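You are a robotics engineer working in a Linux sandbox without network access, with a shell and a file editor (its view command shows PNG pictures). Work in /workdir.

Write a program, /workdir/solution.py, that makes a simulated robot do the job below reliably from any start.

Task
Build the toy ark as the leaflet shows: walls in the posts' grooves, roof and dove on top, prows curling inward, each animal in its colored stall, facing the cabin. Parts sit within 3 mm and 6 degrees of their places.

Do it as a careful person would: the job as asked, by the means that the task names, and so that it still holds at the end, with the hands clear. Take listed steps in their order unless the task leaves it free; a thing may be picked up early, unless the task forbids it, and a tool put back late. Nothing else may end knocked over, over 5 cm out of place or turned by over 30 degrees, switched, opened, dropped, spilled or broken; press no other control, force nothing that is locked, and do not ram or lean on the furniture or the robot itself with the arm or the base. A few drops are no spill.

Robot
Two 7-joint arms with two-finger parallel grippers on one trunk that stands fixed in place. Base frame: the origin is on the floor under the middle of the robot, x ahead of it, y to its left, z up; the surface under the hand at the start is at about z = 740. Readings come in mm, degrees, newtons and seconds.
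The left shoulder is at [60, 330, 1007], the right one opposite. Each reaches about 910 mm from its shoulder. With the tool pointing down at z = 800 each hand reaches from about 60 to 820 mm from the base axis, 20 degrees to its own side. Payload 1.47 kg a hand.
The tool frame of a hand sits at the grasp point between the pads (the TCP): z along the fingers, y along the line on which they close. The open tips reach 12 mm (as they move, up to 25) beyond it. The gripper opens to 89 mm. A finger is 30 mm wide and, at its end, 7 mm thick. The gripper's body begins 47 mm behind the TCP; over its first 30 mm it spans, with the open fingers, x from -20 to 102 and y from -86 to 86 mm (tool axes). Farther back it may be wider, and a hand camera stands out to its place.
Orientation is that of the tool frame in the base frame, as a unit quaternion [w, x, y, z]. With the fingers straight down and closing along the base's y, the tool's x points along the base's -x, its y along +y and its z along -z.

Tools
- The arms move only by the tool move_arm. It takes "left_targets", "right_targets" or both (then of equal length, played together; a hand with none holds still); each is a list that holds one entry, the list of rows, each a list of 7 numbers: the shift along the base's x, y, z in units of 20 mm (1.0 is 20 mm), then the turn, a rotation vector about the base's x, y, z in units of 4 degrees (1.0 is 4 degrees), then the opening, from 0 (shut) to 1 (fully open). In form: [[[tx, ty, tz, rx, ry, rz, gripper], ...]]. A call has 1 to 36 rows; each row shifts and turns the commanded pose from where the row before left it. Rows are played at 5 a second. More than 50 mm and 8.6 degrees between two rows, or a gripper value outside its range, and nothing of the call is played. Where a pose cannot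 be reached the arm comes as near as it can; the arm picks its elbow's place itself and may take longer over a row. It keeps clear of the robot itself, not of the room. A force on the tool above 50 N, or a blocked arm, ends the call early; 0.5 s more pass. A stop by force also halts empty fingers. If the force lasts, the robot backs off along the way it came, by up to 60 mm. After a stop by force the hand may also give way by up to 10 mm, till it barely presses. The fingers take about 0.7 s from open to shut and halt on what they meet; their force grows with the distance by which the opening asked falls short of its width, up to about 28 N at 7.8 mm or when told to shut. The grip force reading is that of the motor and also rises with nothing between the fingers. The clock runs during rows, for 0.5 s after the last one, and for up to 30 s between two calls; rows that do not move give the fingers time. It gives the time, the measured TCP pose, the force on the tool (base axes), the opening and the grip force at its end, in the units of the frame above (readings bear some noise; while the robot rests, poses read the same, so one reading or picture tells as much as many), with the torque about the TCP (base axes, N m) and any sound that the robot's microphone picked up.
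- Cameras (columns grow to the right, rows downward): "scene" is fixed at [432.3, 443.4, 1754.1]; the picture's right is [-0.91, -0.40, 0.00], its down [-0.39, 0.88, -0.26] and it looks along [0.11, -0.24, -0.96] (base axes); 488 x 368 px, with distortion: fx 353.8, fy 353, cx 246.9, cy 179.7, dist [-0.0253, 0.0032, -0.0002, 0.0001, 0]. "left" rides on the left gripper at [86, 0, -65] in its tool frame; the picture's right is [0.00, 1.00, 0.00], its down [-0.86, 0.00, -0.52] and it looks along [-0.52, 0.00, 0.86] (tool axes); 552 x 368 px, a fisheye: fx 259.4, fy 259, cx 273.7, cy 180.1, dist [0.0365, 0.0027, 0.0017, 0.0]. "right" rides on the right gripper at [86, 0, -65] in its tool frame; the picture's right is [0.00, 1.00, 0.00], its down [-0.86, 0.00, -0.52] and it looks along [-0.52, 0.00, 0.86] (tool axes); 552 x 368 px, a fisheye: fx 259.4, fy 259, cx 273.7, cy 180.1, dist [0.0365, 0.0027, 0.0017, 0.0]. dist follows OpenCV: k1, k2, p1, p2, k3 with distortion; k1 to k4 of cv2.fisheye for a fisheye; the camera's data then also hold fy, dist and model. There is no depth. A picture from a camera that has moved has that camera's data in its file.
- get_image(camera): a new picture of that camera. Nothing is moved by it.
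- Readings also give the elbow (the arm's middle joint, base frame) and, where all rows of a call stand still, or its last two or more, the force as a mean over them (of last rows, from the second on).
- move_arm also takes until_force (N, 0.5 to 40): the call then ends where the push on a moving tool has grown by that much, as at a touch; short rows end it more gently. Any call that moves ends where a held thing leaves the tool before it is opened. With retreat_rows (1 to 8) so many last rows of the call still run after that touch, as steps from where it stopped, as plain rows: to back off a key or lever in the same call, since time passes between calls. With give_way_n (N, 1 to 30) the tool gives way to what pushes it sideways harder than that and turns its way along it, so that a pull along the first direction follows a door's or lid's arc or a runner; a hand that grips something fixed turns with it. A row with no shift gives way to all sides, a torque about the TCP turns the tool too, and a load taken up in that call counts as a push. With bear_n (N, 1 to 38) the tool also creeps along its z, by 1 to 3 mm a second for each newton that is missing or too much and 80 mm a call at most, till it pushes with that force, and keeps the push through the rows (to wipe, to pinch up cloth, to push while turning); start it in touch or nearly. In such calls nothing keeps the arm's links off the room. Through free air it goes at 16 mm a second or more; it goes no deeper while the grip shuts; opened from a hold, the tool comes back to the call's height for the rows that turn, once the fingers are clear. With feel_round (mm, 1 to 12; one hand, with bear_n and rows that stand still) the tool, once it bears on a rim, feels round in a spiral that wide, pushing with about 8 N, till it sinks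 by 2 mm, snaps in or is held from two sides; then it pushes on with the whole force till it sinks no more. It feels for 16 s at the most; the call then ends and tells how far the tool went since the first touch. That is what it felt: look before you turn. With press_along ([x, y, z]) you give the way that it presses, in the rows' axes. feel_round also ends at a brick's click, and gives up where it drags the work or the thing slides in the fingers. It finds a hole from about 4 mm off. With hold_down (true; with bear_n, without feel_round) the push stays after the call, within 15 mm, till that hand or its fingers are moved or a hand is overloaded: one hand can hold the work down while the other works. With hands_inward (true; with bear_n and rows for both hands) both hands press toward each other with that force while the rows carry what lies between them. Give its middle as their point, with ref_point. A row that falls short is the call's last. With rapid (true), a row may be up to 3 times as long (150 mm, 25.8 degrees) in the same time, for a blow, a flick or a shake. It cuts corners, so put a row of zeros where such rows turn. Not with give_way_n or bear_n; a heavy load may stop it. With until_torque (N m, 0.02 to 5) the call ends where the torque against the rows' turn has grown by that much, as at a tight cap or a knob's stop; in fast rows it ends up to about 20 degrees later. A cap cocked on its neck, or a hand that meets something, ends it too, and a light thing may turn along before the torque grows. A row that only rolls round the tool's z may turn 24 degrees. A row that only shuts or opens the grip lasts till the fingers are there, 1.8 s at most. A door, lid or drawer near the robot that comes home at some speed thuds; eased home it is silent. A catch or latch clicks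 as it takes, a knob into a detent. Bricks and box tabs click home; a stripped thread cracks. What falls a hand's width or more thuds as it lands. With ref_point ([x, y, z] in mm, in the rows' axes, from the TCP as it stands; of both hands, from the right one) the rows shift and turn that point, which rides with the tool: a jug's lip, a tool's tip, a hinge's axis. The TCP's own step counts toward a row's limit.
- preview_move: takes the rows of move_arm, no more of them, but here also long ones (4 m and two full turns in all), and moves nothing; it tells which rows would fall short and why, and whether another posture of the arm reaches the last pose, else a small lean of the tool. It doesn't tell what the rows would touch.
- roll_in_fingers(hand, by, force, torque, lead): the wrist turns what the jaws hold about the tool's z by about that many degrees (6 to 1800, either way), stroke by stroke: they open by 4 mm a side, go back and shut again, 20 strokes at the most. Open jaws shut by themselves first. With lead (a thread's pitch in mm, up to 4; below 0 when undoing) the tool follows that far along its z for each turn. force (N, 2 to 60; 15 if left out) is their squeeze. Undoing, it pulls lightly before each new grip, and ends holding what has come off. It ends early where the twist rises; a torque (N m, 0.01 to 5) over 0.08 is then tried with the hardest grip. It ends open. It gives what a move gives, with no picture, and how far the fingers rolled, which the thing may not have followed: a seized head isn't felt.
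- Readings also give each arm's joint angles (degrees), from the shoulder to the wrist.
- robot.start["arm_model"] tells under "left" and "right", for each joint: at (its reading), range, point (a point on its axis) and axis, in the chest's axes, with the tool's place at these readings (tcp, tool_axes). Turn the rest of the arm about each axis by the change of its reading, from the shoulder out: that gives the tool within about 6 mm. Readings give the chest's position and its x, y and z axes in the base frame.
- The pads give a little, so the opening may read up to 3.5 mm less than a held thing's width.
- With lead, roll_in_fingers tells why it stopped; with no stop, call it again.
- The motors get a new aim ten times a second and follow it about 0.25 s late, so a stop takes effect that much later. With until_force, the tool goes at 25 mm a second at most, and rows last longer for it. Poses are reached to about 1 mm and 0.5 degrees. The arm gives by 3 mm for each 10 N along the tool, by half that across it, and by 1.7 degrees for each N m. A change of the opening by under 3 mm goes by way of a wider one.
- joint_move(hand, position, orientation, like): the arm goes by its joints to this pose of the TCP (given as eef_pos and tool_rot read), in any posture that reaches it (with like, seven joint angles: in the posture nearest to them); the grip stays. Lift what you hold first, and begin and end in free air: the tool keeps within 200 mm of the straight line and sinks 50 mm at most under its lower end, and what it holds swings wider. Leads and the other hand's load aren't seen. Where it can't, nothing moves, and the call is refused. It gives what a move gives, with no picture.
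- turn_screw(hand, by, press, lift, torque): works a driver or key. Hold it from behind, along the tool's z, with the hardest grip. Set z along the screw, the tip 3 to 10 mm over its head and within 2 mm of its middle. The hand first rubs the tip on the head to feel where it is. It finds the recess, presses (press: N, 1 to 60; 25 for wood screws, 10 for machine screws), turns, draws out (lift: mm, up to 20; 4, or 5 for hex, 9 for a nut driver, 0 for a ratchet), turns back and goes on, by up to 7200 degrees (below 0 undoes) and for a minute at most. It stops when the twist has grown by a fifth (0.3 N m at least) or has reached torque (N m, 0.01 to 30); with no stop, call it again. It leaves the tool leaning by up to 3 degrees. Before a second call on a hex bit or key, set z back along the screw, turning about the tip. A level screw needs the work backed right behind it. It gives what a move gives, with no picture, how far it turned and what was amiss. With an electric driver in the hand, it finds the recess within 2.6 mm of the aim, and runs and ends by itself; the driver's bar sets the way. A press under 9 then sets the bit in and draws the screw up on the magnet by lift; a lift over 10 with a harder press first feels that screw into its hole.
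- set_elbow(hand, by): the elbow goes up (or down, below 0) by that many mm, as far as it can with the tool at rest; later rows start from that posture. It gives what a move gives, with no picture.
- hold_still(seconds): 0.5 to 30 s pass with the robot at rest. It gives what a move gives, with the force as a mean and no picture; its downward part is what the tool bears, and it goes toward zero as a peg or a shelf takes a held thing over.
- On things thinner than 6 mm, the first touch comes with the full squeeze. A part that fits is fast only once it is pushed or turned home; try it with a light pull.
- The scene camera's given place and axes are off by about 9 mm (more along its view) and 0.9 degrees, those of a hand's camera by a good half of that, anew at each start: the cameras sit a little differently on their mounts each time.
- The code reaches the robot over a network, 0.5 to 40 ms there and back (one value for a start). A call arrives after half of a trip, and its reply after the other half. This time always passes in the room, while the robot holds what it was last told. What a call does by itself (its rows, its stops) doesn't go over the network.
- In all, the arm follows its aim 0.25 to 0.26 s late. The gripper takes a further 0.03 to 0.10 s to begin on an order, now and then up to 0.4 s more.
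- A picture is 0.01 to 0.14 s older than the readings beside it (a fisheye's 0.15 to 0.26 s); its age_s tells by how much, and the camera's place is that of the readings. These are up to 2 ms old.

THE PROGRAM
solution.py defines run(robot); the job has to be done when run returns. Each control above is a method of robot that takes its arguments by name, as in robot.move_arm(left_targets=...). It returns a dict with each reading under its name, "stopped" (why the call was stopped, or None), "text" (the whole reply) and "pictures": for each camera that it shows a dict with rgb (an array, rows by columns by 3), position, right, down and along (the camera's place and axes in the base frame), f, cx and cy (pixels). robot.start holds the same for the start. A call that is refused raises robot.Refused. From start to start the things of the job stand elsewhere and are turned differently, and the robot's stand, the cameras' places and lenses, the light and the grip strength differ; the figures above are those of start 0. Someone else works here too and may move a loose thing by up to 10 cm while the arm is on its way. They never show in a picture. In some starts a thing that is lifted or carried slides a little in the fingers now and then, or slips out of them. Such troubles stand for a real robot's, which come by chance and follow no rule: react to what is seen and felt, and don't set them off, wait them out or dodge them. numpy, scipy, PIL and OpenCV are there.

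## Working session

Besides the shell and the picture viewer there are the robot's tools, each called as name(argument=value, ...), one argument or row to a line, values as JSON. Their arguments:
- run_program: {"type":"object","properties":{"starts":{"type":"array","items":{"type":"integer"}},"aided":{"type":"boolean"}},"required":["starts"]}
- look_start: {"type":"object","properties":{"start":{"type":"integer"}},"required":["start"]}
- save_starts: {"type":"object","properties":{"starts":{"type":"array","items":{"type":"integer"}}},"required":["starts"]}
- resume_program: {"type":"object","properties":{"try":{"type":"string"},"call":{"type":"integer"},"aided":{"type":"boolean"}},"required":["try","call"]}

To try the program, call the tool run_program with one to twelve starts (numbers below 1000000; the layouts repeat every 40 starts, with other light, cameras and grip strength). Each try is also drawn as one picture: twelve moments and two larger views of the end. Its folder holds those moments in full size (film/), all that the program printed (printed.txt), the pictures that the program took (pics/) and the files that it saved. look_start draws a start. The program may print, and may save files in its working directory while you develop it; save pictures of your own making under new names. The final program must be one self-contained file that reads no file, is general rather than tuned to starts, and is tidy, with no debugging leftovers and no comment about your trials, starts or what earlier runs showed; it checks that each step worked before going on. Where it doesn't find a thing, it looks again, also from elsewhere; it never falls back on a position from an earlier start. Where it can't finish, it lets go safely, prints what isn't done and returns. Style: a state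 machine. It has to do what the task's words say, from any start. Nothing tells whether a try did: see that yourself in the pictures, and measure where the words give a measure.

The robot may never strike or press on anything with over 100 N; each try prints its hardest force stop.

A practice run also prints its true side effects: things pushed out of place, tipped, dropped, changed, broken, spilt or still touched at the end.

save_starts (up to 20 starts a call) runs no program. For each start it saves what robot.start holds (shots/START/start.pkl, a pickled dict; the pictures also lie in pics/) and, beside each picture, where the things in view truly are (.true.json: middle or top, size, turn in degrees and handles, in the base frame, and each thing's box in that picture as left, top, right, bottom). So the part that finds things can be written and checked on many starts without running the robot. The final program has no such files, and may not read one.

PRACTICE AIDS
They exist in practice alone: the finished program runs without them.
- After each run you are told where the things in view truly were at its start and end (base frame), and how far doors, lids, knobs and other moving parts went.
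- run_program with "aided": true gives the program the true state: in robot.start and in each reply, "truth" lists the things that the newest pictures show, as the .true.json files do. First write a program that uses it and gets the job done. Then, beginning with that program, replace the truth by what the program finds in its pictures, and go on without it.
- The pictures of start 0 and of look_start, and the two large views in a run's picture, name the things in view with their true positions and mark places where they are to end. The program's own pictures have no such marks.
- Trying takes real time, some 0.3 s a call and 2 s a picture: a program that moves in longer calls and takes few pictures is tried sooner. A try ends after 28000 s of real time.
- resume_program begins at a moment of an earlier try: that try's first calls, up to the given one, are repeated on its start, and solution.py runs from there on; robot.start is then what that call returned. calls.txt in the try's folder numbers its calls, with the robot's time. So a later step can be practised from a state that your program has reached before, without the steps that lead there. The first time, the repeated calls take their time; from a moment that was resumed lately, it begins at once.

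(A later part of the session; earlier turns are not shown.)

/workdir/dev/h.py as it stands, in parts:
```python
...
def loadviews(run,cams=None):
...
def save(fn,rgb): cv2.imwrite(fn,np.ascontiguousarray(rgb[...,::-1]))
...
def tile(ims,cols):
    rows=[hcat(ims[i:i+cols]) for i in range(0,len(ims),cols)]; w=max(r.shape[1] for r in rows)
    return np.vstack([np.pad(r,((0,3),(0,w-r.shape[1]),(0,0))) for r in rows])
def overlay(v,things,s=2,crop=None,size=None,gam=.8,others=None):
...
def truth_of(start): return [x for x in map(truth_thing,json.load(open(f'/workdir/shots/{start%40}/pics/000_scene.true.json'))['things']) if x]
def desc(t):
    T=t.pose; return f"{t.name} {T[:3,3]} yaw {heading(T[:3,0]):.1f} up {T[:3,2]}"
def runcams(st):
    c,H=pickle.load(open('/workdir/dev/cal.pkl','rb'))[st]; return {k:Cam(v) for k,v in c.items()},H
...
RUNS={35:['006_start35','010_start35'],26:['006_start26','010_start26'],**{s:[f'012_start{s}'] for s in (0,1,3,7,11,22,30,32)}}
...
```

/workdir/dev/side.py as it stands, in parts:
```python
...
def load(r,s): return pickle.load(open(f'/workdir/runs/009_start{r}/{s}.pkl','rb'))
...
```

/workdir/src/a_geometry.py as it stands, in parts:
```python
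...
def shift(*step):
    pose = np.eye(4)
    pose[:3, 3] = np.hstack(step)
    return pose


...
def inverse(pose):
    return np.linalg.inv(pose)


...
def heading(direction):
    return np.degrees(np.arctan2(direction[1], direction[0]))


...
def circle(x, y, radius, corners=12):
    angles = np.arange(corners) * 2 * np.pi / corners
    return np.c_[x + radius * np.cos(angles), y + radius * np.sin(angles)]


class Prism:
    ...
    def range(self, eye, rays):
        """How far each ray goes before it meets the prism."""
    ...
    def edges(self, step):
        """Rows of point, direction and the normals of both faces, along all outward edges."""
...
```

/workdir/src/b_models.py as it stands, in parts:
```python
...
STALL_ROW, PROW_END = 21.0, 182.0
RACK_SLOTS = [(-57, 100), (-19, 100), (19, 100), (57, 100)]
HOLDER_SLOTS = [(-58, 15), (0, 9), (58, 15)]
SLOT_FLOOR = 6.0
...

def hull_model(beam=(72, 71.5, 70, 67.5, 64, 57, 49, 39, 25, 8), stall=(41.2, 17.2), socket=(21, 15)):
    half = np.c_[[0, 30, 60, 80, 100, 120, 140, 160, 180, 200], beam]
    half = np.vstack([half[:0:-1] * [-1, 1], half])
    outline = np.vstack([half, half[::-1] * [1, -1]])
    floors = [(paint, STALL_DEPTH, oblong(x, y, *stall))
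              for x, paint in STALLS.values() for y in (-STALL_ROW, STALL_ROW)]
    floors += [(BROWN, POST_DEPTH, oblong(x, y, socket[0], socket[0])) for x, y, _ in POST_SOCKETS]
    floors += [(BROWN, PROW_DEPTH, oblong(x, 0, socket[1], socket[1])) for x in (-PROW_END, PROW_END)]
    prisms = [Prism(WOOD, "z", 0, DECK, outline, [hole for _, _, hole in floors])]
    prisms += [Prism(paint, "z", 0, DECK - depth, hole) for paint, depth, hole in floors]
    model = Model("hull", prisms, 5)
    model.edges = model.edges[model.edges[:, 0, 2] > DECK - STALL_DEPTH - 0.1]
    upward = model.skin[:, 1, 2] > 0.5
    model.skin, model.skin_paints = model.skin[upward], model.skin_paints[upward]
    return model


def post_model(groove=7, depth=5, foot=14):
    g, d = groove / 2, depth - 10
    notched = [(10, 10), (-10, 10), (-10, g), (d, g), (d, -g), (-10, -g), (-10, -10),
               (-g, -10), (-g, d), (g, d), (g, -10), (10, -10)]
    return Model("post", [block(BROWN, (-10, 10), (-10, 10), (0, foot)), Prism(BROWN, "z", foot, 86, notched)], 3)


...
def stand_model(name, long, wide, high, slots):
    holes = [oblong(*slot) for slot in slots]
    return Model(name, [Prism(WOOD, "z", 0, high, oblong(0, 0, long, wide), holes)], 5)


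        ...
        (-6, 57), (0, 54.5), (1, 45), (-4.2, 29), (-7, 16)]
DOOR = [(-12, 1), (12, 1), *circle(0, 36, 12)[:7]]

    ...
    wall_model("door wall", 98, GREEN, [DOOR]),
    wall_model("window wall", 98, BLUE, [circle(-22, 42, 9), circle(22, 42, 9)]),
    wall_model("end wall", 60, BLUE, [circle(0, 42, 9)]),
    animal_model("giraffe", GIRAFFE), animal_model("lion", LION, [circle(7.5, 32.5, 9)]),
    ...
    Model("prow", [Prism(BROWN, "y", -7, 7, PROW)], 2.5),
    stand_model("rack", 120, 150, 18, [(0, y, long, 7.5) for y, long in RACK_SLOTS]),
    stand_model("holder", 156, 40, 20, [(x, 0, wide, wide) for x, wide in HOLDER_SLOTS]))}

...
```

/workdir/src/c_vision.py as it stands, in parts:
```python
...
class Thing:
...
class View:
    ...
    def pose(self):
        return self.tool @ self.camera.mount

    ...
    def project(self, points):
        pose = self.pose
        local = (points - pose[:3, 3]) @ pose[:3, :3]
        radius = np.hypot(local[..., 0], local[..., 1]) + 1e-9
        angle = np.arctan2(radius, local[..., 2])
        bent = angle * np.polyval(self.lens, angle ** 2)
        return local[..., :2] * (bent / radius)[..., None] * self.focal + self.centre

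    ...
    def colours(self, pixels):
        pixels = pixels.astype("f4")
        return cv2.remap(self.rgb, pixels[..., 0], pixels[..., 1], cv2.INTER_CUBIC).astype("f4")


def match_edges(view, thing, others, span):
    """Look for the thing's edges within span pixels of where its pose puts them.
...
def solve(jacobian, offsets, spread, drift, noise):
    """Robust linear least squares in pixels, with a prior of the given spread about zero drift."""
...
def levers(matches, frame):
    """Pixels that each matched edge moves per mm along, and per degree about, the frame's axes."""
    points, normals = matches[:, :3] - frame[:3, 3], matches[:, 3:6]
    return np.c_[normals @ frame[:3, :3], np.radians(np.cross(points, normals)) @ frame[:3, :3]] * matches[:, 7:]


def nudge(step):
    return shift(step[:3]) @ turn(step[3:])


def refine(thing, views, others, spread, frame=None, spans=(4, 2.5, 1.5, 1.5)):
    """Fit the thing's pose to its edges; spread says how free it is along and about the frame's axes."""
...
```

View /workdir/start0/pics/000_scene.png

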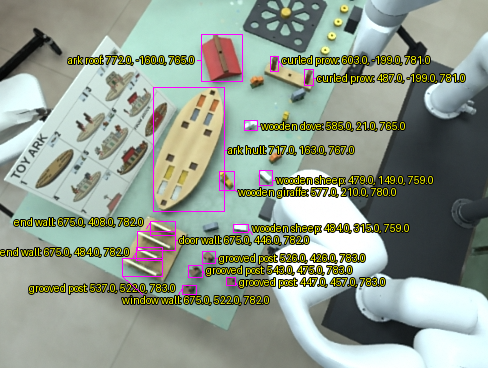

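```bash
cd /workdir; cat > /tmp/r1.py <<'E'
exec(open('/workdir/dev/h.py').read())
for st in (26,35):
    cams,H=runcams(st)
    for r in RUNS[st]:
        V=loadviews(r,cams)
        print(r,[(i,v.side,v.tag) for i,v in enumerate(V)])
E
OMP_NUM_THREADS=1 python /tmp/r1.py; cat tools/topdown.py | head -30; cat tools/up.py; cat dev/side.py; cat shots/35/pics/000_scene.true.json | head -c 2500
```

```text
006_start26 [(0, 'left', 'hull'), (1, 'left', 'hull'), (2, 'left', 'hull'), (3, 'left', 'hull'), (4, 'left', 'hull'), (5, 'left', 'hull'), (6, 'left', 'hull'), (7, 'left', 'hull'), (8, 'left', 'hull'), (9, 'left', 'hull'), (10, 'left', 'hull'), (11, 'right', 'hull'), (12, 'right', 'hull'), (13, 'right', 'hull'), (14, 'right', 'hull'), (15, 'right', 'hull'), (16, 'right', 'hull'), (17, 'right', 'hull'), (18, 'right', 'hull'), (19, 'right', 'hull'), (20, 'right', 'hull'), (21, 'right', 'hull')]
010_start26 [(0, 'left', 'post 578 398 -63'), (1, 'left', 'post 478 391 -7'), (2, 'left', 'post 568 444 5'), (3, 'left', 'post 464 282 65'), (4, 'left', 'rack'), (5, 'left', 'rack'), (6, 'left', 'rack'), (7, 'right', 'lion'), (8, 'right', 'holder'), (9, 'right', 'holder'), (10, 'right', 'holder')]
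006_start35 [(0, 'left', 'hull'), (1, 'left', 'hull'), (2, 'left', 'hull'), (3, 'left', 'hull'), (4, 'left', 'hull'), (5, 'left', 'hull'), (6, 'left', 'hull'), (7, 'left', 'hull'), (8, 'left', 'hull'), (9, 'left', 'hull'), (10, 'left', 'hull'), (11, 'right', 'hull'), (12, 'right', 'hull'), (13, 'right', 'hull'), (14, 'right', 'hull'), (15, 'right', 'hull'), (16, 'right', 'hull'), (17, 'right', 'hull'), (18, 'right', 'hull'), (19, 'right', 'hull'), (20, 'right', 'hull'), (21, 'right', 'hull')]
010_start35 [(0, 'left', 'giraffe'), (1, 'left', 'giraffe'), (2, 'right', 'dove'), (3, 'right', 'dove'), (4, 'right', 'elephant'), (5, 'right', 'elephant'), (6, 'right', 'sheep'), (7, 'right', 'sheep'), (8, 'right', 'prow'), (9, 'right', 'prow')]
import pickle,numpy as np,cv2,sys
ims=[]
for s in map(int,sys.argv[2:]):
    p=pickle.load(open(f'/workdir/shots/{s}/start.pkl','rb'))['pictures']['scene']
    X,Y=np.meshgrid(np.arange(1020,380,-1.8),np.arange(640,-620,-1.8),indexing='ij')
    P=np.stack([X,Y,np.full_like(X,760)],-1)-p['position']
    x=P@p['right']/(P@p['along']);y=P@p['down']/(P@p['along']);r=x*x+y*y;k=1+p['dist'][0]*r+p['dist'][1]*r*r
    im=cv2.remap(p['rgb'][...,::-1].copy(),(x*k*p['f']+p['cx']).astype('f4'),(y*k*p['fy']+p['cy']).astype('f4'),cv2.INTER_CUBIC)
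    cv2.putText(im,str(s),(4,24),0,0.9,(0,255,255),2); ims.append(im)
while len(ims)%3: ims.append(ims[0]*0)
cv2.imwrite(sys.argv[1],np.vstack([np.hstack(ims[i:i+3]) for i in range(0,len(ims),3)]))
import sys,cv2
# up.py in out scale [x0 y0 x1 y1]
im=cv2.imread(sys.argv[1]); s=float(sys.argv[3])
if len(sys.argv)>4:
    x0,y0,x1,y1=map(int,sys.argv[4:8]); im=im[y0:y1,x0:x1]
cv2.imwrite(sys.argv[2],cv2.resize(im,None,fx=s,fy=s,interpolation=cv2.INTER_CUBIC))
import sys; sys.path.insert(0,'/workdir/dev')
from lib import *
def load(r,s): return pickle.load(open(f'/workdir/runs/009_start{r}/{s}.pkl','rb'))
def rect(r,s,i,axis,off,z0,ra,rb,res=0.15,gam=0.7,step=5):
    """plane in holder's tool frame; axis='x': plane x-z at y=+-off toward viewer. z measured up from z0 (mm below tcp)"""
    e=load(r,s)[i]; v=mkview(e,CAL[r][s]); R=e['hR']; p=e['hp']
    a,n=(R[:,0],R[:,1]) if axis=='x' else (R[:,1],R[:,0])
    n=n*np.sign(n@(v.pos-p))
    im=v.plane(p+n*off+R[:,2]*z0,a,-R[:,2],ra,rb,res)
    im=(255*(im/255.)**gam).astype('u1')
    return grid(im,ra,rb,res,step)
def hcat(ims):
    h=max(i.shape[0] for i in ims); return np.hstack([np.pad(i,((0,h-i.shape[0]),(0,4),(0,0))) for i in ims])
{"time_s": 0.0, "things": [{"name": "ark hull", "centre": [664.0, -46.0, 767.0], "size": [400.0, 144.0, 54.0], "yaw": -91.0, "tilt": 0, "foot_top_z": [740.0, 794.0], "box": [214, 119, 338, 198]}, {"name": "grooved post", "centre": [492.0, 336.0, 783.0], "size": [20.0, 20.0, 86.0], "yaw": -86.0, "tilt": 0, "foot_top_z": [740.0, 826.0], "box": [121, 139, 138, 154]}, {"name": "grooved post", "centre": [471.0, 246.0, 783.0], "size": [20.0, 20.0, 86.0], "yaw": 26.0, "tilt": 0, "foot_top_z": [740.0, 826.0], "box": [144, 156, 158, 173]}, {"name": "grooved post", "centre": [544.0, 303.0, 783.0], "size": [20.0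, 20.0, 86.0], "yaw": -12.0, "tilt": 0, "foot_top_z": [740.0, 826.0]}, {"name": "grooved post", "centre": [544.0, 259.0, 783.0], "size": [20.0, 20.0, 86.0], "yaw": 81.0, "tilt": 0, "foot_top_z": [740.0, 826.0], "box": [155, 132, 168, 152]}, {"name": "door wall", "centre": [675.0, 246.0, 782.0], "size": [98.0, 6.0, 71.0], "yaw": 0.0, "tilt": 0, "foot_top_z": [746.0, 817.0], "box": [179, 91, 201, 127]}, {"name": "window wall", "centre": [675.0, 322.0, 782.0], "size": [98.0, 6.0, 71.0], "yaw": 0.0, "tilt": 0, "foot_top_z": [746.0, 817.0], "box": [157, 79, 180, 115]}, {"name": "end wall", "centre": [675.0, 284.0, 782.0], "size": [60.0, 6.0, 71.0], "yaw": 0.0, "tilt": 0, "foot_top_z": [746.0, 817.0], "box": [171, 90, 187, 116]}, {"name": "end wall", "centre": [675.0, 208.0, 782.0], "size": [60.0, 6.0, 71.0], "yaw": 0.0, "tilt": 0, "foot_top_z": [746.0, 817.0], "box": [193, 101, 208, 128]}, {"name": "ark roof", "centre": [783.0, -343.0, 765.0], "size": [138.0, 104.0, 50.0], "yaw": -32.0, "tilt": 0, "foot_top_z": [740.0, 790.0], "box": [354, 152, 414, 204]}, {"name": "curled prow", "centre": [487.0, -399.0, 781.0], "size": [22.0, 14.0, 69.0], "yaw": -90.0, "tilt": 0, "foot_top_z": [746.0, 815.0], "box": [358, 270, 365, 279]}, {"name": "curled prow", "centre": [603.0, -399.0, 781.0], "size": [22.0, 14.0, 69.0], "yaw": -90.0, "tilt": 0, "foot_top_z": [746.0, 815.0], "box": [371, 232, 384, 242]}, {"name": "wooden dove", "centre": [507.0, -283.0, 765.0], "size": [39.0, 12.0, 50.0], "yaw": 74.0, "tilt": 0, "foot_top_z": [740.0, 790.0]}, {"name": "wooden sheep", "centre": [488.0, 157.0, 759.0], "size": [42.0, 16.0, 38.0], "yaw": -12.0, "tilt": 0, "foot_top_z": [740.0, 778.0], "box": [175, 170, 189, 186]}, {"name": "wooden sheep", "centre": [442.0, -411.0, 759.0], "size": [42.0, 16.0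, 38.0], "yaw": 166.0, "tilt": 0, "foot_top_z": [740.0, 778.0], "box": [354, 286, 361, 297]}
```

```bash
cd /workdir; cat > /tmp/r1.py <<'E'
exec(open('/workdir/dev/h.py').read())
cams,H=runcams(26)
V=loadviews('010_start26',cams)
save('/workdir/view/a.png',tile([cv2.resize(V[i].rgb,None,fx=1.7,fy=1.7,interpolation=cv2.INTER_CUBIC) for i in (4,5,6,1)],2))
for t in truth_of(26): print(desc(t))
E
OMP_NUM_THREADS=1 python /tmp/r1.py
```

```text
hull [684.  38. 740.] yaw 84.0 up [0. 0. 1.]
post [578. 398. 740.] yaw -63.0 up [0. 0. 1.]
post [478. 391. 740.] yaw -7.0 up [0. 0. 1.]
post [568. 444. 740.] yaw 5.0 up [0. 0. 1.]
post [464. 282. 740.] yaw 65.0 up [0. 0. 1.]
door wall [675. 346. 746.] yaw 0.0 up [0. 0. 1.]
window wall [675. 422. 746.] yaw 0.0 up [0. 0. 1.]
end wall [675. 384. 746.] yaw 0.0 up [0. 0. 1.]
end wall [675. 308. 746.] yaw 0.0 up [0. 0. 1.]
roof [ 831. -304.  740.] yaw -74.0 up [0. 0. 1.]
prow [ 487.  -295.3  746. ] yaw -90.0 up [0. 0. 1.]
prow [ 603.  -295.3  746. ] yaw -90.0 up [0. 0. 1.]
dove [ 551.45 -101.6   740.  ] yaw -53.0 up [0. 0. 1.]
sheep [804.57 315.4  740.  ] yaw -145.0 up [0. 0. 1.]
sheep [ 475.62 -366.41  740.  ] yaw -57.0 up [0. 0. 1.]
giraffe [540.54 -43.84 740.  ] yaw 123.0 up [0. 0. 1.]
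```

View /workdir/view/a.png

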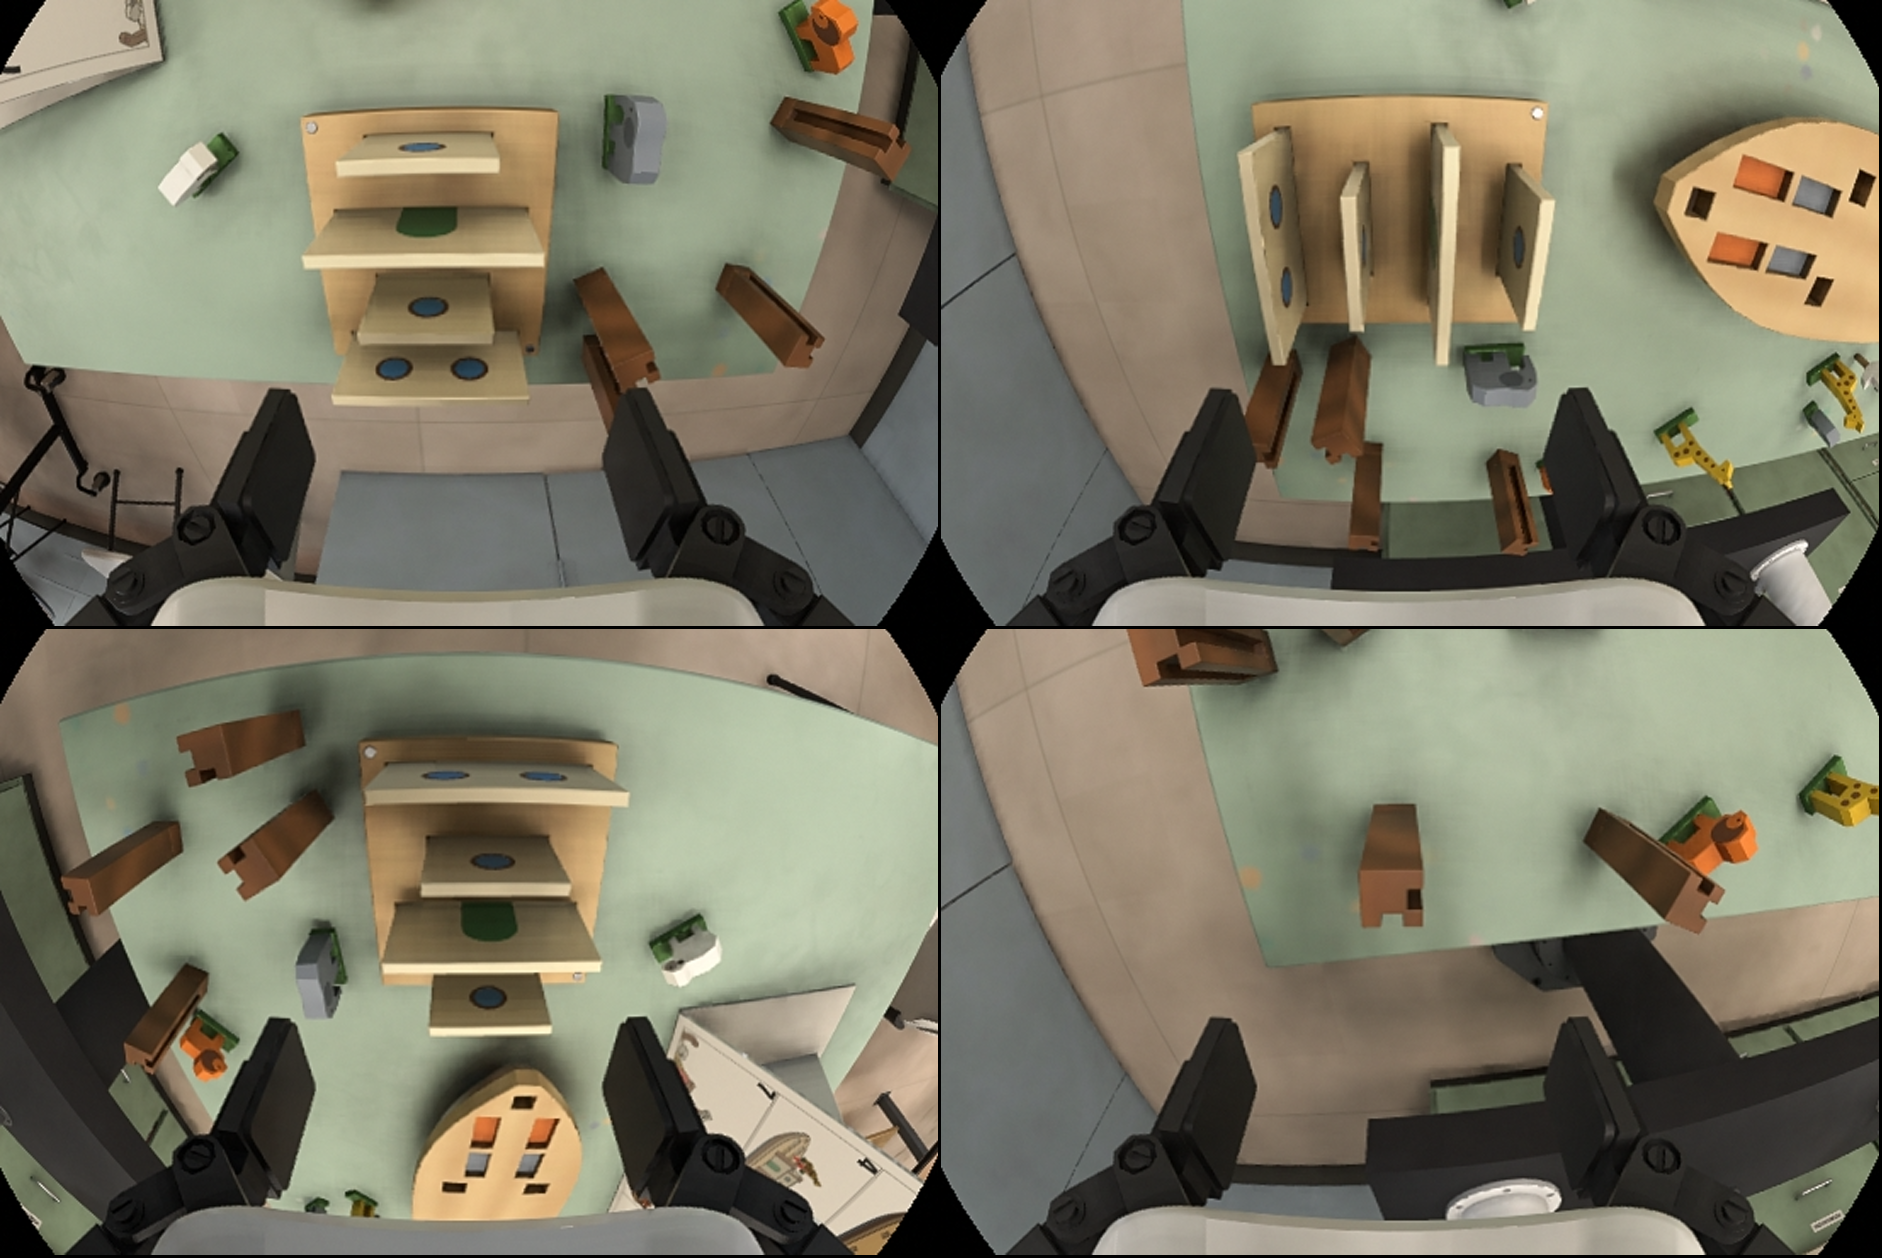

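```bash
cd /workdir; cat >> dev/h.py <<'E'

def fit_shape(build,p0,cases,spread,pspread,spans=(6,4,3,2,1.5,1.5,1.5),noise=.4):
    """cases: list of (thing, views, others); build(p)->Model"""
    p=np.array(p0,float); n=len(p); drift=np.zeros(n+6*len(cases)); sp=np.r_[spread,np.tile(pspread,len(cases))]
    for span in spans:
        M=build(p); D=[]
        for k in range(n):
            for eps in (1e-3,-1e-3,1e-4):
                q=p.copy(); q[k]+=eps; M2=build(q)
                if M2.edges.shape==M.edges.shape: break
            D.append((M2.edges[:,0]-M.edges[:,0])/eps if M2.edges.shape==M.edges.shape else 0*M.edges[:,0])
        D=np.array(D); J=[];O=[];tot=0
        for c,(t,views,others) in enumerate(cases):
            t.model=M
            for v in views:
                m,idx,cnt=match_edges(v,t,others,span); tot+=cnt
                j=np.zeros((len(m),len(drift)))
                j[:,:n]=np.einsum('kij,ij->ik',D[:,idx]@t.pose[:3,:3].T,m[:,3:6])*m[:,7:]
                j[:,n+6*c:n+6*c+6]=levers(m,shift(t.pose[:3,3])); J.append(j); O.append(m[:,6]*m[:,7])
        J=np.vstack(J);O=np.concatenate(O)
        step,I=solve(J,O,sp,drift,noise*span); drift+=step; p+=step[:n]
        for c,(t,_,_) in enumerate(cases):
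            f=shift(t.pose[:3,3]); t.pose=f@nudge(step[n+6*c:n+6*c+6])@inverse(f)@t.pose
    M=build(p)
    for t,_,_ in cases: t.model=M
    return p,np.sqrt(np.diag(np.linalg.inv(I)))[:n],(np.abs(O-J@step)<.7).sum()/tot
def rectify(v,o,a,b,ra,rb,res=.2,step=10,gam=.8):
    A,B=np.meshgrid(np.arange(ra[0],ra[1],res),np.arange(rb[1],rb[0],-res))
    im=v.colours(v.project(np.asarray(o,float)+A[...,None]*a+B[...,None]*b)).clip(0,255); im=(255*(im/255.)**gam).astype('u1')
    for x in range(int(np.ceil(ra[0]/step))*step,int(ra[1]),step):
        c=int((x-ra[0])/res); im[::4,c]=(0,255,255); cv2.putText(im,str(x),(c+1,10),0,.33,(255,0,255),1)
    for y in range(int(np.ceil(rb[0]/step))*step,int(rb[1]),step):
        c=min(int((rb[1]-y)/res),len(im)-1); im[c,::4]=(0,255,255); cv2.putText(im,str(y),(1,c-1),0,.33,(255,0,255),1)
    return im
E
cat > /tmp/r1.py <<'E'
exec(open('/workdir/dev/h.py').read())
cams,H=runcams(26)
V=loadviews('010_start26',cams); T=truth_of(26)
W=[t for t in T if 'wall' in t.name]
R=Thing('rack',shift(675,365,740))
def build(p): return stand_model('rack',p[0],p[1],p[2],[(0,y,l+p[3],p[4]) for y,l in ((-57,60),(-19,98),(19,60),(57,98))])
print(fit_shape(build,[120,150,18,2,7.5],[(R,V[4:7],[t for t in T])],[10,10,10,2,2],[3,3,.1,.01,.01,1],spans=(14,10,6,4,2,1.5,1.5)),desc(R))
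for w in W: print(refine(w,V[4:7],[t for t in T if t is not w]+[R],(1,1,1,2,2,1)),desc(w))
ims=[overlay(V[i],[R]+W,crop=R,size=600,others=T+[R]) for i in (4,5,6)]
ims+=[rectify(V[4],(675,346-3,746),X,Z,(-52,52),(0,75),.17),rectify(V[6],(675,422+3,746),X,Z,(-52,52),(0,75),.17),rectify(V[4],(675,384-3,746),X,Z,(-52,52),(0,75),.17)]
save('/workdir/view/a.png',tile(ims,3))
E
OMP_NUM_THREADS=1 python /tmp/r1.py
```

```text
(array([125.22, 142.69,  19.55,   3.06,   7.53]), array([0.25, 0.22, 0.38, 0.76, 0.32]), np.float64(0.7799607072691552)) rack [675.26 364.33 740.  ] yaw 0.1 up [ 0. -0.  1.]
(np.float64(0.8303886925795053), array([0.27, 0.37, 0.19, 0.32, 0.3 , 0.15])) door wall [675.07 345.97 745.65] yaw 0.0 up [-0. -0.  1.]
(np.float64(0.7244582043343654), array([0.29, 0.36, 0.22, 0.33, 0.31, 0.15])) window wall [675.12 421.9  745.45] yaw 0.1 up [-0. -0.  1.]
(np.float64(0.7732793522267206), array([0.35, 0.29, 0.25, 0.26, 0.4 , 0.26])) end wall [675.31 383.69 745.52] yaw 0.2 up [-0.  0.  1.]
(np.float64(0.847926267281106), array([0.46, 0.44, 0.25, 0.38, 0.46, 0.27])) end wall [674.89 308.15 745.82] yaw 0.0 up [ 0. -0.  1.]
```

View /workdir/view/a.png

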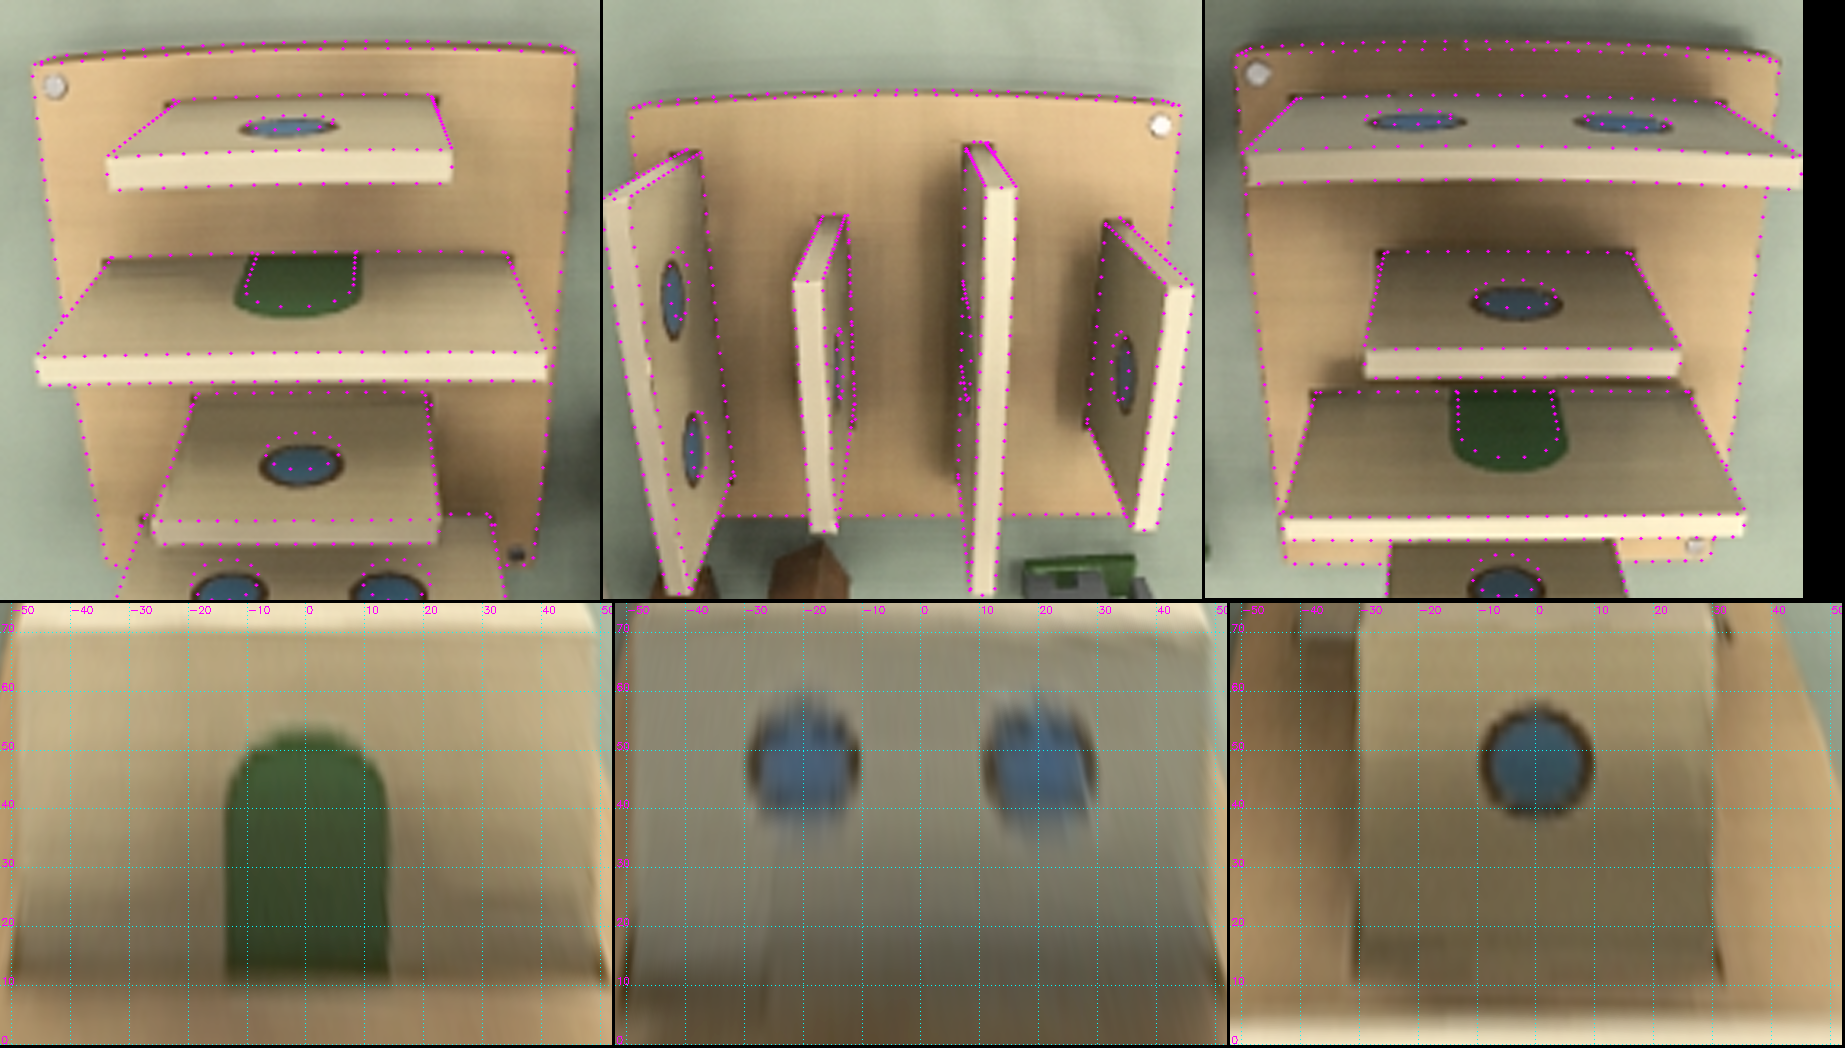

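```bash
cd /workdir; python - <<'E'
import re
s=open('src/b_models.py').read()
s=s.replace("RACK_SLOTS = [(-57, 100), (-19, 100), (19, 100), (57, 100)]","RACK_SLOTS = [(-57, 62), (-19, 100), (19, 62), (57, 100)]")
s=s.replace("DOOR = [(-12, 1), (12, 1), *circle(0, 36, 12)[:7]]","DOOR = [(-14, 1), (14, 1), *circle(0, 39, 14)[:7]]")
s=s.replace("[circle(-22, 42, 9), circle(22, 42, 9)]","[circle(-20, 48, 9), circle(20, 48, 9)]").replace("[circle(0, 42, 9)]","[circle(0, 48, 9)]")
s=s.replace('stand_model("rack", 120, 150, 18,','stand_model("rack", 125, 143, 20,')
open('src/b_models.py','w').write(s)
E
cat > /tmp/r1.py <<'E'
exec(open('/workdir/dev/h.py').read())
cams,H=runcams(26)
V=loadviews('010_start26',cams); T=truth_of(26)
P=[t for t in T if t.name=='post']
cases=[(t,V[:7],[x for x in T if x is not t]) for t in P]
for t,v,o in cases: refine(t,v,o,ON_LEVEL)
print('post',fit_shape(lambda p:post_model(*p),[7,5,14],cases,[2,2,5],[3,3,.3,.01,.01,3],spans=(3,2,1.5,1.5,1.5)),[desc(t) for t in P])
ims=[overlay(V[i],[P[k]],crop=P[k],size=450,others=T,gam=.6) for i,k in ((0,0),(1,1),(2,2),(3,3),(4,3),(5,3),(4,1),(0,3))]
Hd=Thing('holder',shift(545,-299,740))
def build(p): return stand_model('holder',p[0],p[1],p[2],[(-58,0,p[3],p[3]),(58,0,p[3],p[3]),(0,0,p[4],p[4])])
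print('holder',fit_shape(build,[156,40,20,15,9],[(Hd,V[7:],T)],[10,10,10,2,2],[3,3,.1,.01,.01,1],spans=(6,4,2,1.5,1.5)),desc(Hd))
ims+=[overlay(V[i],[Hd]+T,crop=Hd,size=600) for i in (8,9,10)]
save('/workdir/view/a.png',np.vstack([tile(ims[:8],4)[:,:1800],tile(ims[8:],3)[:,:1800]]))
cases=[]
for st in (26,35):
    cams,H=runcams(st); V=loadviews(RUNS[st][0],cams); h=Thing('hull',H); cases.append((h,V,truth_of(st)[1:]))
def build(p): return hull_model(p[:10],p[10:12],p[12:14])
print('hull',fit_shape(build,[72, 71.5, 70, 67.5, 64, 57, 49, 39, 25, 8,41.2,17.2,21,15],cases,[2]*14,[1,1,1,.01,.01,1],spans=(2,1.5,1.5)))
E
OMP_NUM_THREADS=1 python /tmp/r1.py
```

```text
post (array([ 7.15,  5.05, 13.84]), array([0.12, 0.12, 0.21]), np.float64(0.8599432550941449)) ['post [577.76 398.18 739.81] yaw -62.5 up [ 0. -0.  1.]', 'post [478.38 390.88 739.87] yaw -6.9 up [ 0. -0.  1.]', 'post [568.27 444.05 739.79] yaw 4.8 up [ 0. -0.  1.]', 'post [464.17 281.94 739.98] yaw 65.2 up [0. 0. 1.]']
holder (array([159.33,  39.83,  19.66,  15.91,   9.43]), array([0.33, 0.13, 0.16, 0.34, 0.38]), np.float64(0.9373695198329853)) holder [ 545.08 -295.05  740.01] yaw 0.1 up [-0. -0.  1.]
hull (array([71.63, 71.5 , 70.21, 67.99, 64.57, 58.85, 50.98, 40.13, 25.82,  7.63, 41.16, 17.32, 20.61, 14.88]), array([0.08, 0.06, 0.06, 0.08, 0.08, 0.09, 0.1 , 0.11, 0.12, 0.19, 0.07, 0.04, 0.05, 0.11]), np.float64(0.9543845851356665))
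```

View /workdir/view/a.png

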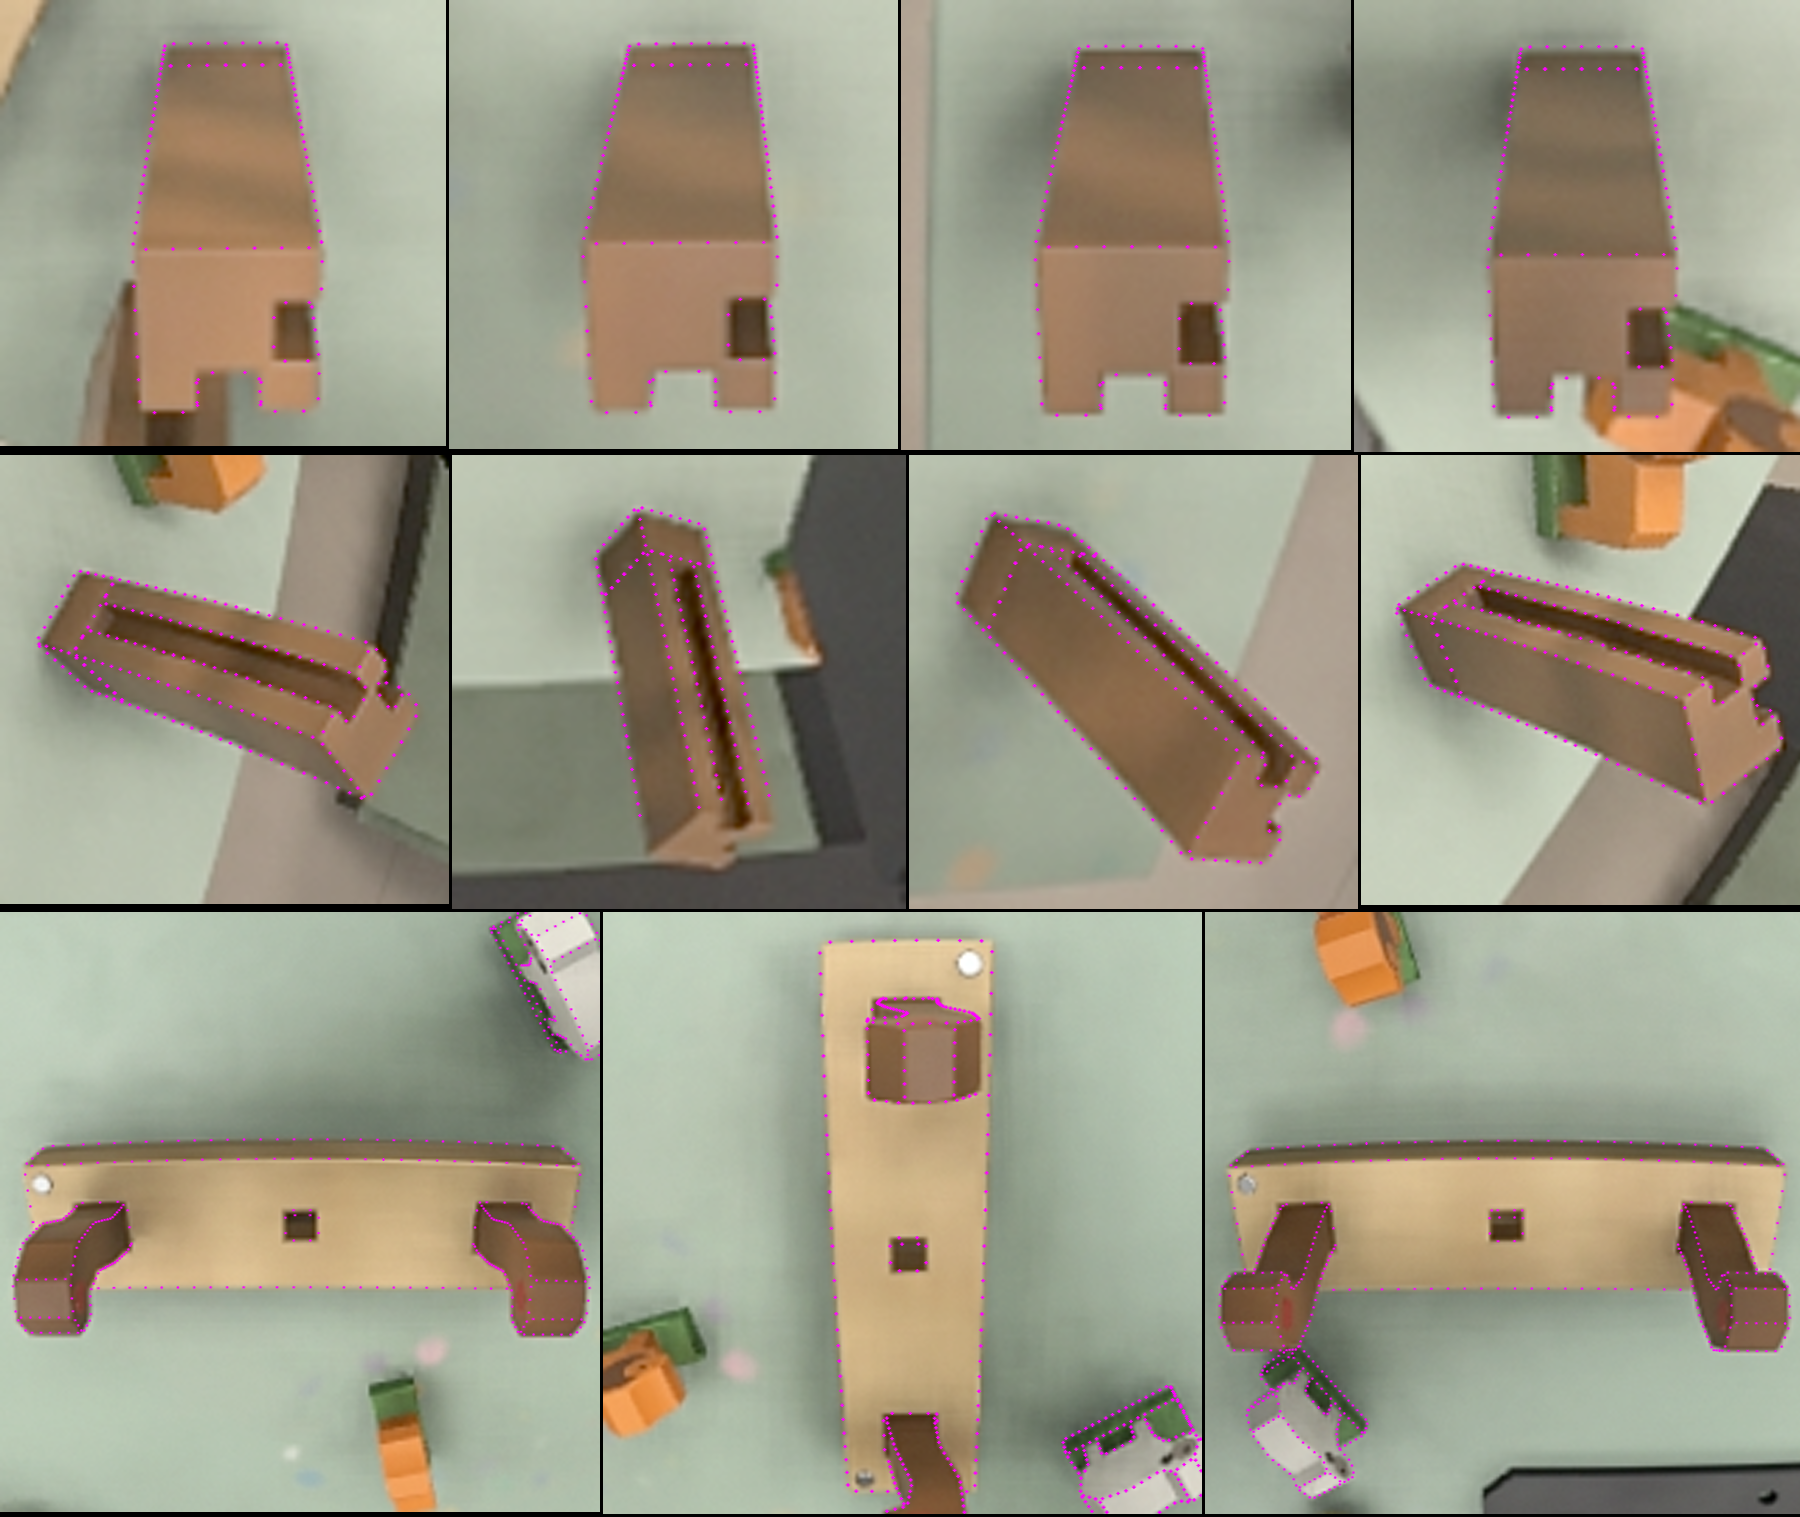

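```bash
cd /workdir; python - <<'E'
s=open('src/b_models.py').read()
s=s.replace("beam=(72, 71.5, 70, 67.5, 64, 57, 49, 39, 25, 8)","beam=(72, 71.5, 70.2, 68, 64.6, 58.9, 51, 40.1, 25.8, 7.7)")
s=s.replace('stand_model("holder", 156, 40, 20','stand_model("holder", 160, 40, 20').replace("HOLDER_SLOTS = [(-58, 15), (0, 9), (58, 15)]","HOLDER_SLOTS = [(-58, 16), (0, 9.5), (58, 16)]")
s=s.replace("groove=7, depth=5","groove=7.2, depth=5")
open('src/b_models.py','w').write(s)
E
cat > /tmp/r1.py <<'E'
exec(open('/workdir/dev/h.py').read())
for st in (35,26):
    cams,H=runcams(st); print(H[:3,3],heading(H[:3,0]))
    for t in truth_of(st): print(desc(t))
s=pickle.load(open('/workdir/shots/35/start.pkl','rb'))
for k in ('left','right'):
    for a,b in s['arm_model'][k].items(): print(k,a,np.array(b).round(2).tolist())
print([ (st,t['name'],t['tilt']) for st in range(40) for t in json.load(open(f'/workdir/shots/{st}/pics/000_scene.true.json'))['things'] if t['tilt']>2])
E
OMP_NUM_THREADS=1 python /tmp/r1.py; head -c 1500 solution.py | head -5; cat runs/012_start0/calls.txt | head -20
```

```text
[664.02 -45.59 739.52] -90.9524477086082
hull [664. -46. 740.] yaw -91.0 up [0. 0. 1.]
post [492. 336. 740.] yaw -86.0 up [0. 0. 1.]
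post [471. 246. 740.] yaw 26.0 up [0. 0. 1.]
post [544. 303. 740.] yaw -12.0 up [0. 0. 1.]
post [544. 259. 740.] yaw 81.0 up [0. 0. 1.]
door wall [675. 246. 746.] yaw 0.0 up [0. 0. 1.]
window wall [675. 322. 746.] yaw 0.0 up [0. 0. 1.]
end wall [675. 284. 746.] yaw 0.0 up [0. 0. 1.]
end wall [675. 208. 746.] yaw 0.0 up [0. 0. 1.]
roof [ 783. -343.  740.] yaw -32.0 up [0. 0. 1.]
prow [ 487.  -395.3  746. ] yaw -90.0 up [0. 0. 1.]
prow [ 603.  -395.3  746. ] yaw -90.0 up [0. 0. 1.]
dove [ 507.21 -282.28  740.  ] yaw 74.0 up [0. 0. 1.]
sheep [487.32 157.15 740.  ] yaw -12.0 up [0. 0. 1.]
sheep [ 442.68 -411.17  740.  ] yaw 166.0 up [0. 0. 1.]
giraffe [457.99  77.16 740.  ] yaw -171.0 up [0. 0. 1.]
[683.82  37.59 739.66] 84.40743996019584
hull [684.  38. 740.] yaw 84.0 up [0. 0. 1.]
post [578. 398. 740.] yaw -63.0 up [0. 0. 1.]
post [478. 391. 740.] yaw -7.0 up [0. 0. 1.]
post [568. 444. 740.] yaw 5.0 up [0. 0. 1.]
post [464. 282. 740.] yaw 65.0 up [0. 0. 1.]
door wall [675. 346. 746.] yaw 0.0 up [0. 0. 1.]
window wall [675. 422. 746.] yaw 0.0 up [0. 0. 1.]
end wall [675. 384. 746.] yaw 0.0 up [0. 0. 1.]
end wall [675. 308. 746.] yaw 0.0 up [0. 0. 1.]
roof [ 831. -304.  740.] yaw -74.0 up [0. 0. 1.]
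prow [ 487.  -295.3  746. ] yaw -90.0 up [0. 0. 1.]
prow [ 603.  -295.3  746. ] yaw -90.0 up [0. 0. 1.]
dove [ 551.45 -101.6   740.  ] yaw -53.0 up [0. 0. 1.]
sheep [804.57 315.4  740.  ] yaw -145.0 up [0. 0. 1.]
sheep [ 475.62 -366.41  740.  ] yaw -57.0 up [0. 0. 1.]
giraffe [540.54 -43.84 740.  ] yaw 123.0 up [0. 0. 1.]
left at [72.44, -22.16, -47.33, 119.79, -16.59, 76.21, -148.63]
left range [[-175.0, 175.0], [-116.0, 118.0], [-175.0, 175.0], [-3.0, 181.0], [-175.0, 175.0], [-95.0, 178.0], [-175.0, 175.0]]
left point [[60.0, 330.0, 0.0], [60.0, 330.0, 0.0], [26.7, 435.4, 271.4], [73.4, 415.6, 284.8], [384.1, 252.2, 275.3], [384.1, 252.2, 275.3], [449.0, 212.6, 178.3]]
left axis [[0.0, 0.0, -1.0], [0.95, 0.3, 0.0], [0.11, -0.36, -0.93], [0.44, 0.85, -0.28], [-0.83, 0.51, 0.24], [0.52, 0.85, 0.0], [0.0, 0.0, 1.0]]
import numpy as np, cv2, os, sys, time, pickle
from scipy.spatial.transform import Rotation as Rot
np.set_printoptions(precision=2, suppress=True, linewidth=160)
CAM_P=np.array([86.,0,-65]); 
CAM_R=np.array([[0,1,0],[-0.8558,0,-0.5174],[-0.5174,0,0.8558]]).T
1 3.0 s joint_move
2 5.8 s joint_move
3 7.2 s joint_move
4 8.2 s hold_still
5 8.2 s get_image
6 9.6 s joint_move
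7 10.6 s hold_still
8 10.6 s get_image
9 13.5 s joint_move
10 14.5 s hold_still
11 14.5 s get_image
12 16.7 s joint_move
13 17.7 s hold_still
14 17.7 s get_image
15 22.7 s joint_move
16 23.7 s hold_still
17 23.7 s get_image
18 26.7 s joint_move
19 27.7 s hold_still
20 27.7 s get_imageTraceback (most recent call last):
  File "/tmp/r1.py", line 7, in <module>
    for a,b in s['arm_model'][k].items(): print(k,a,np.array(b).round(2).tolist())
                                                    ~~~~~~~~~~~~~~~~~^^^
numpy._core._exceptions._UFuncOutputCastingError: Cannot cast ufunc 'multiply' output from dtype('float64') to dtype('bool') with casting rule 'same_kind'
```

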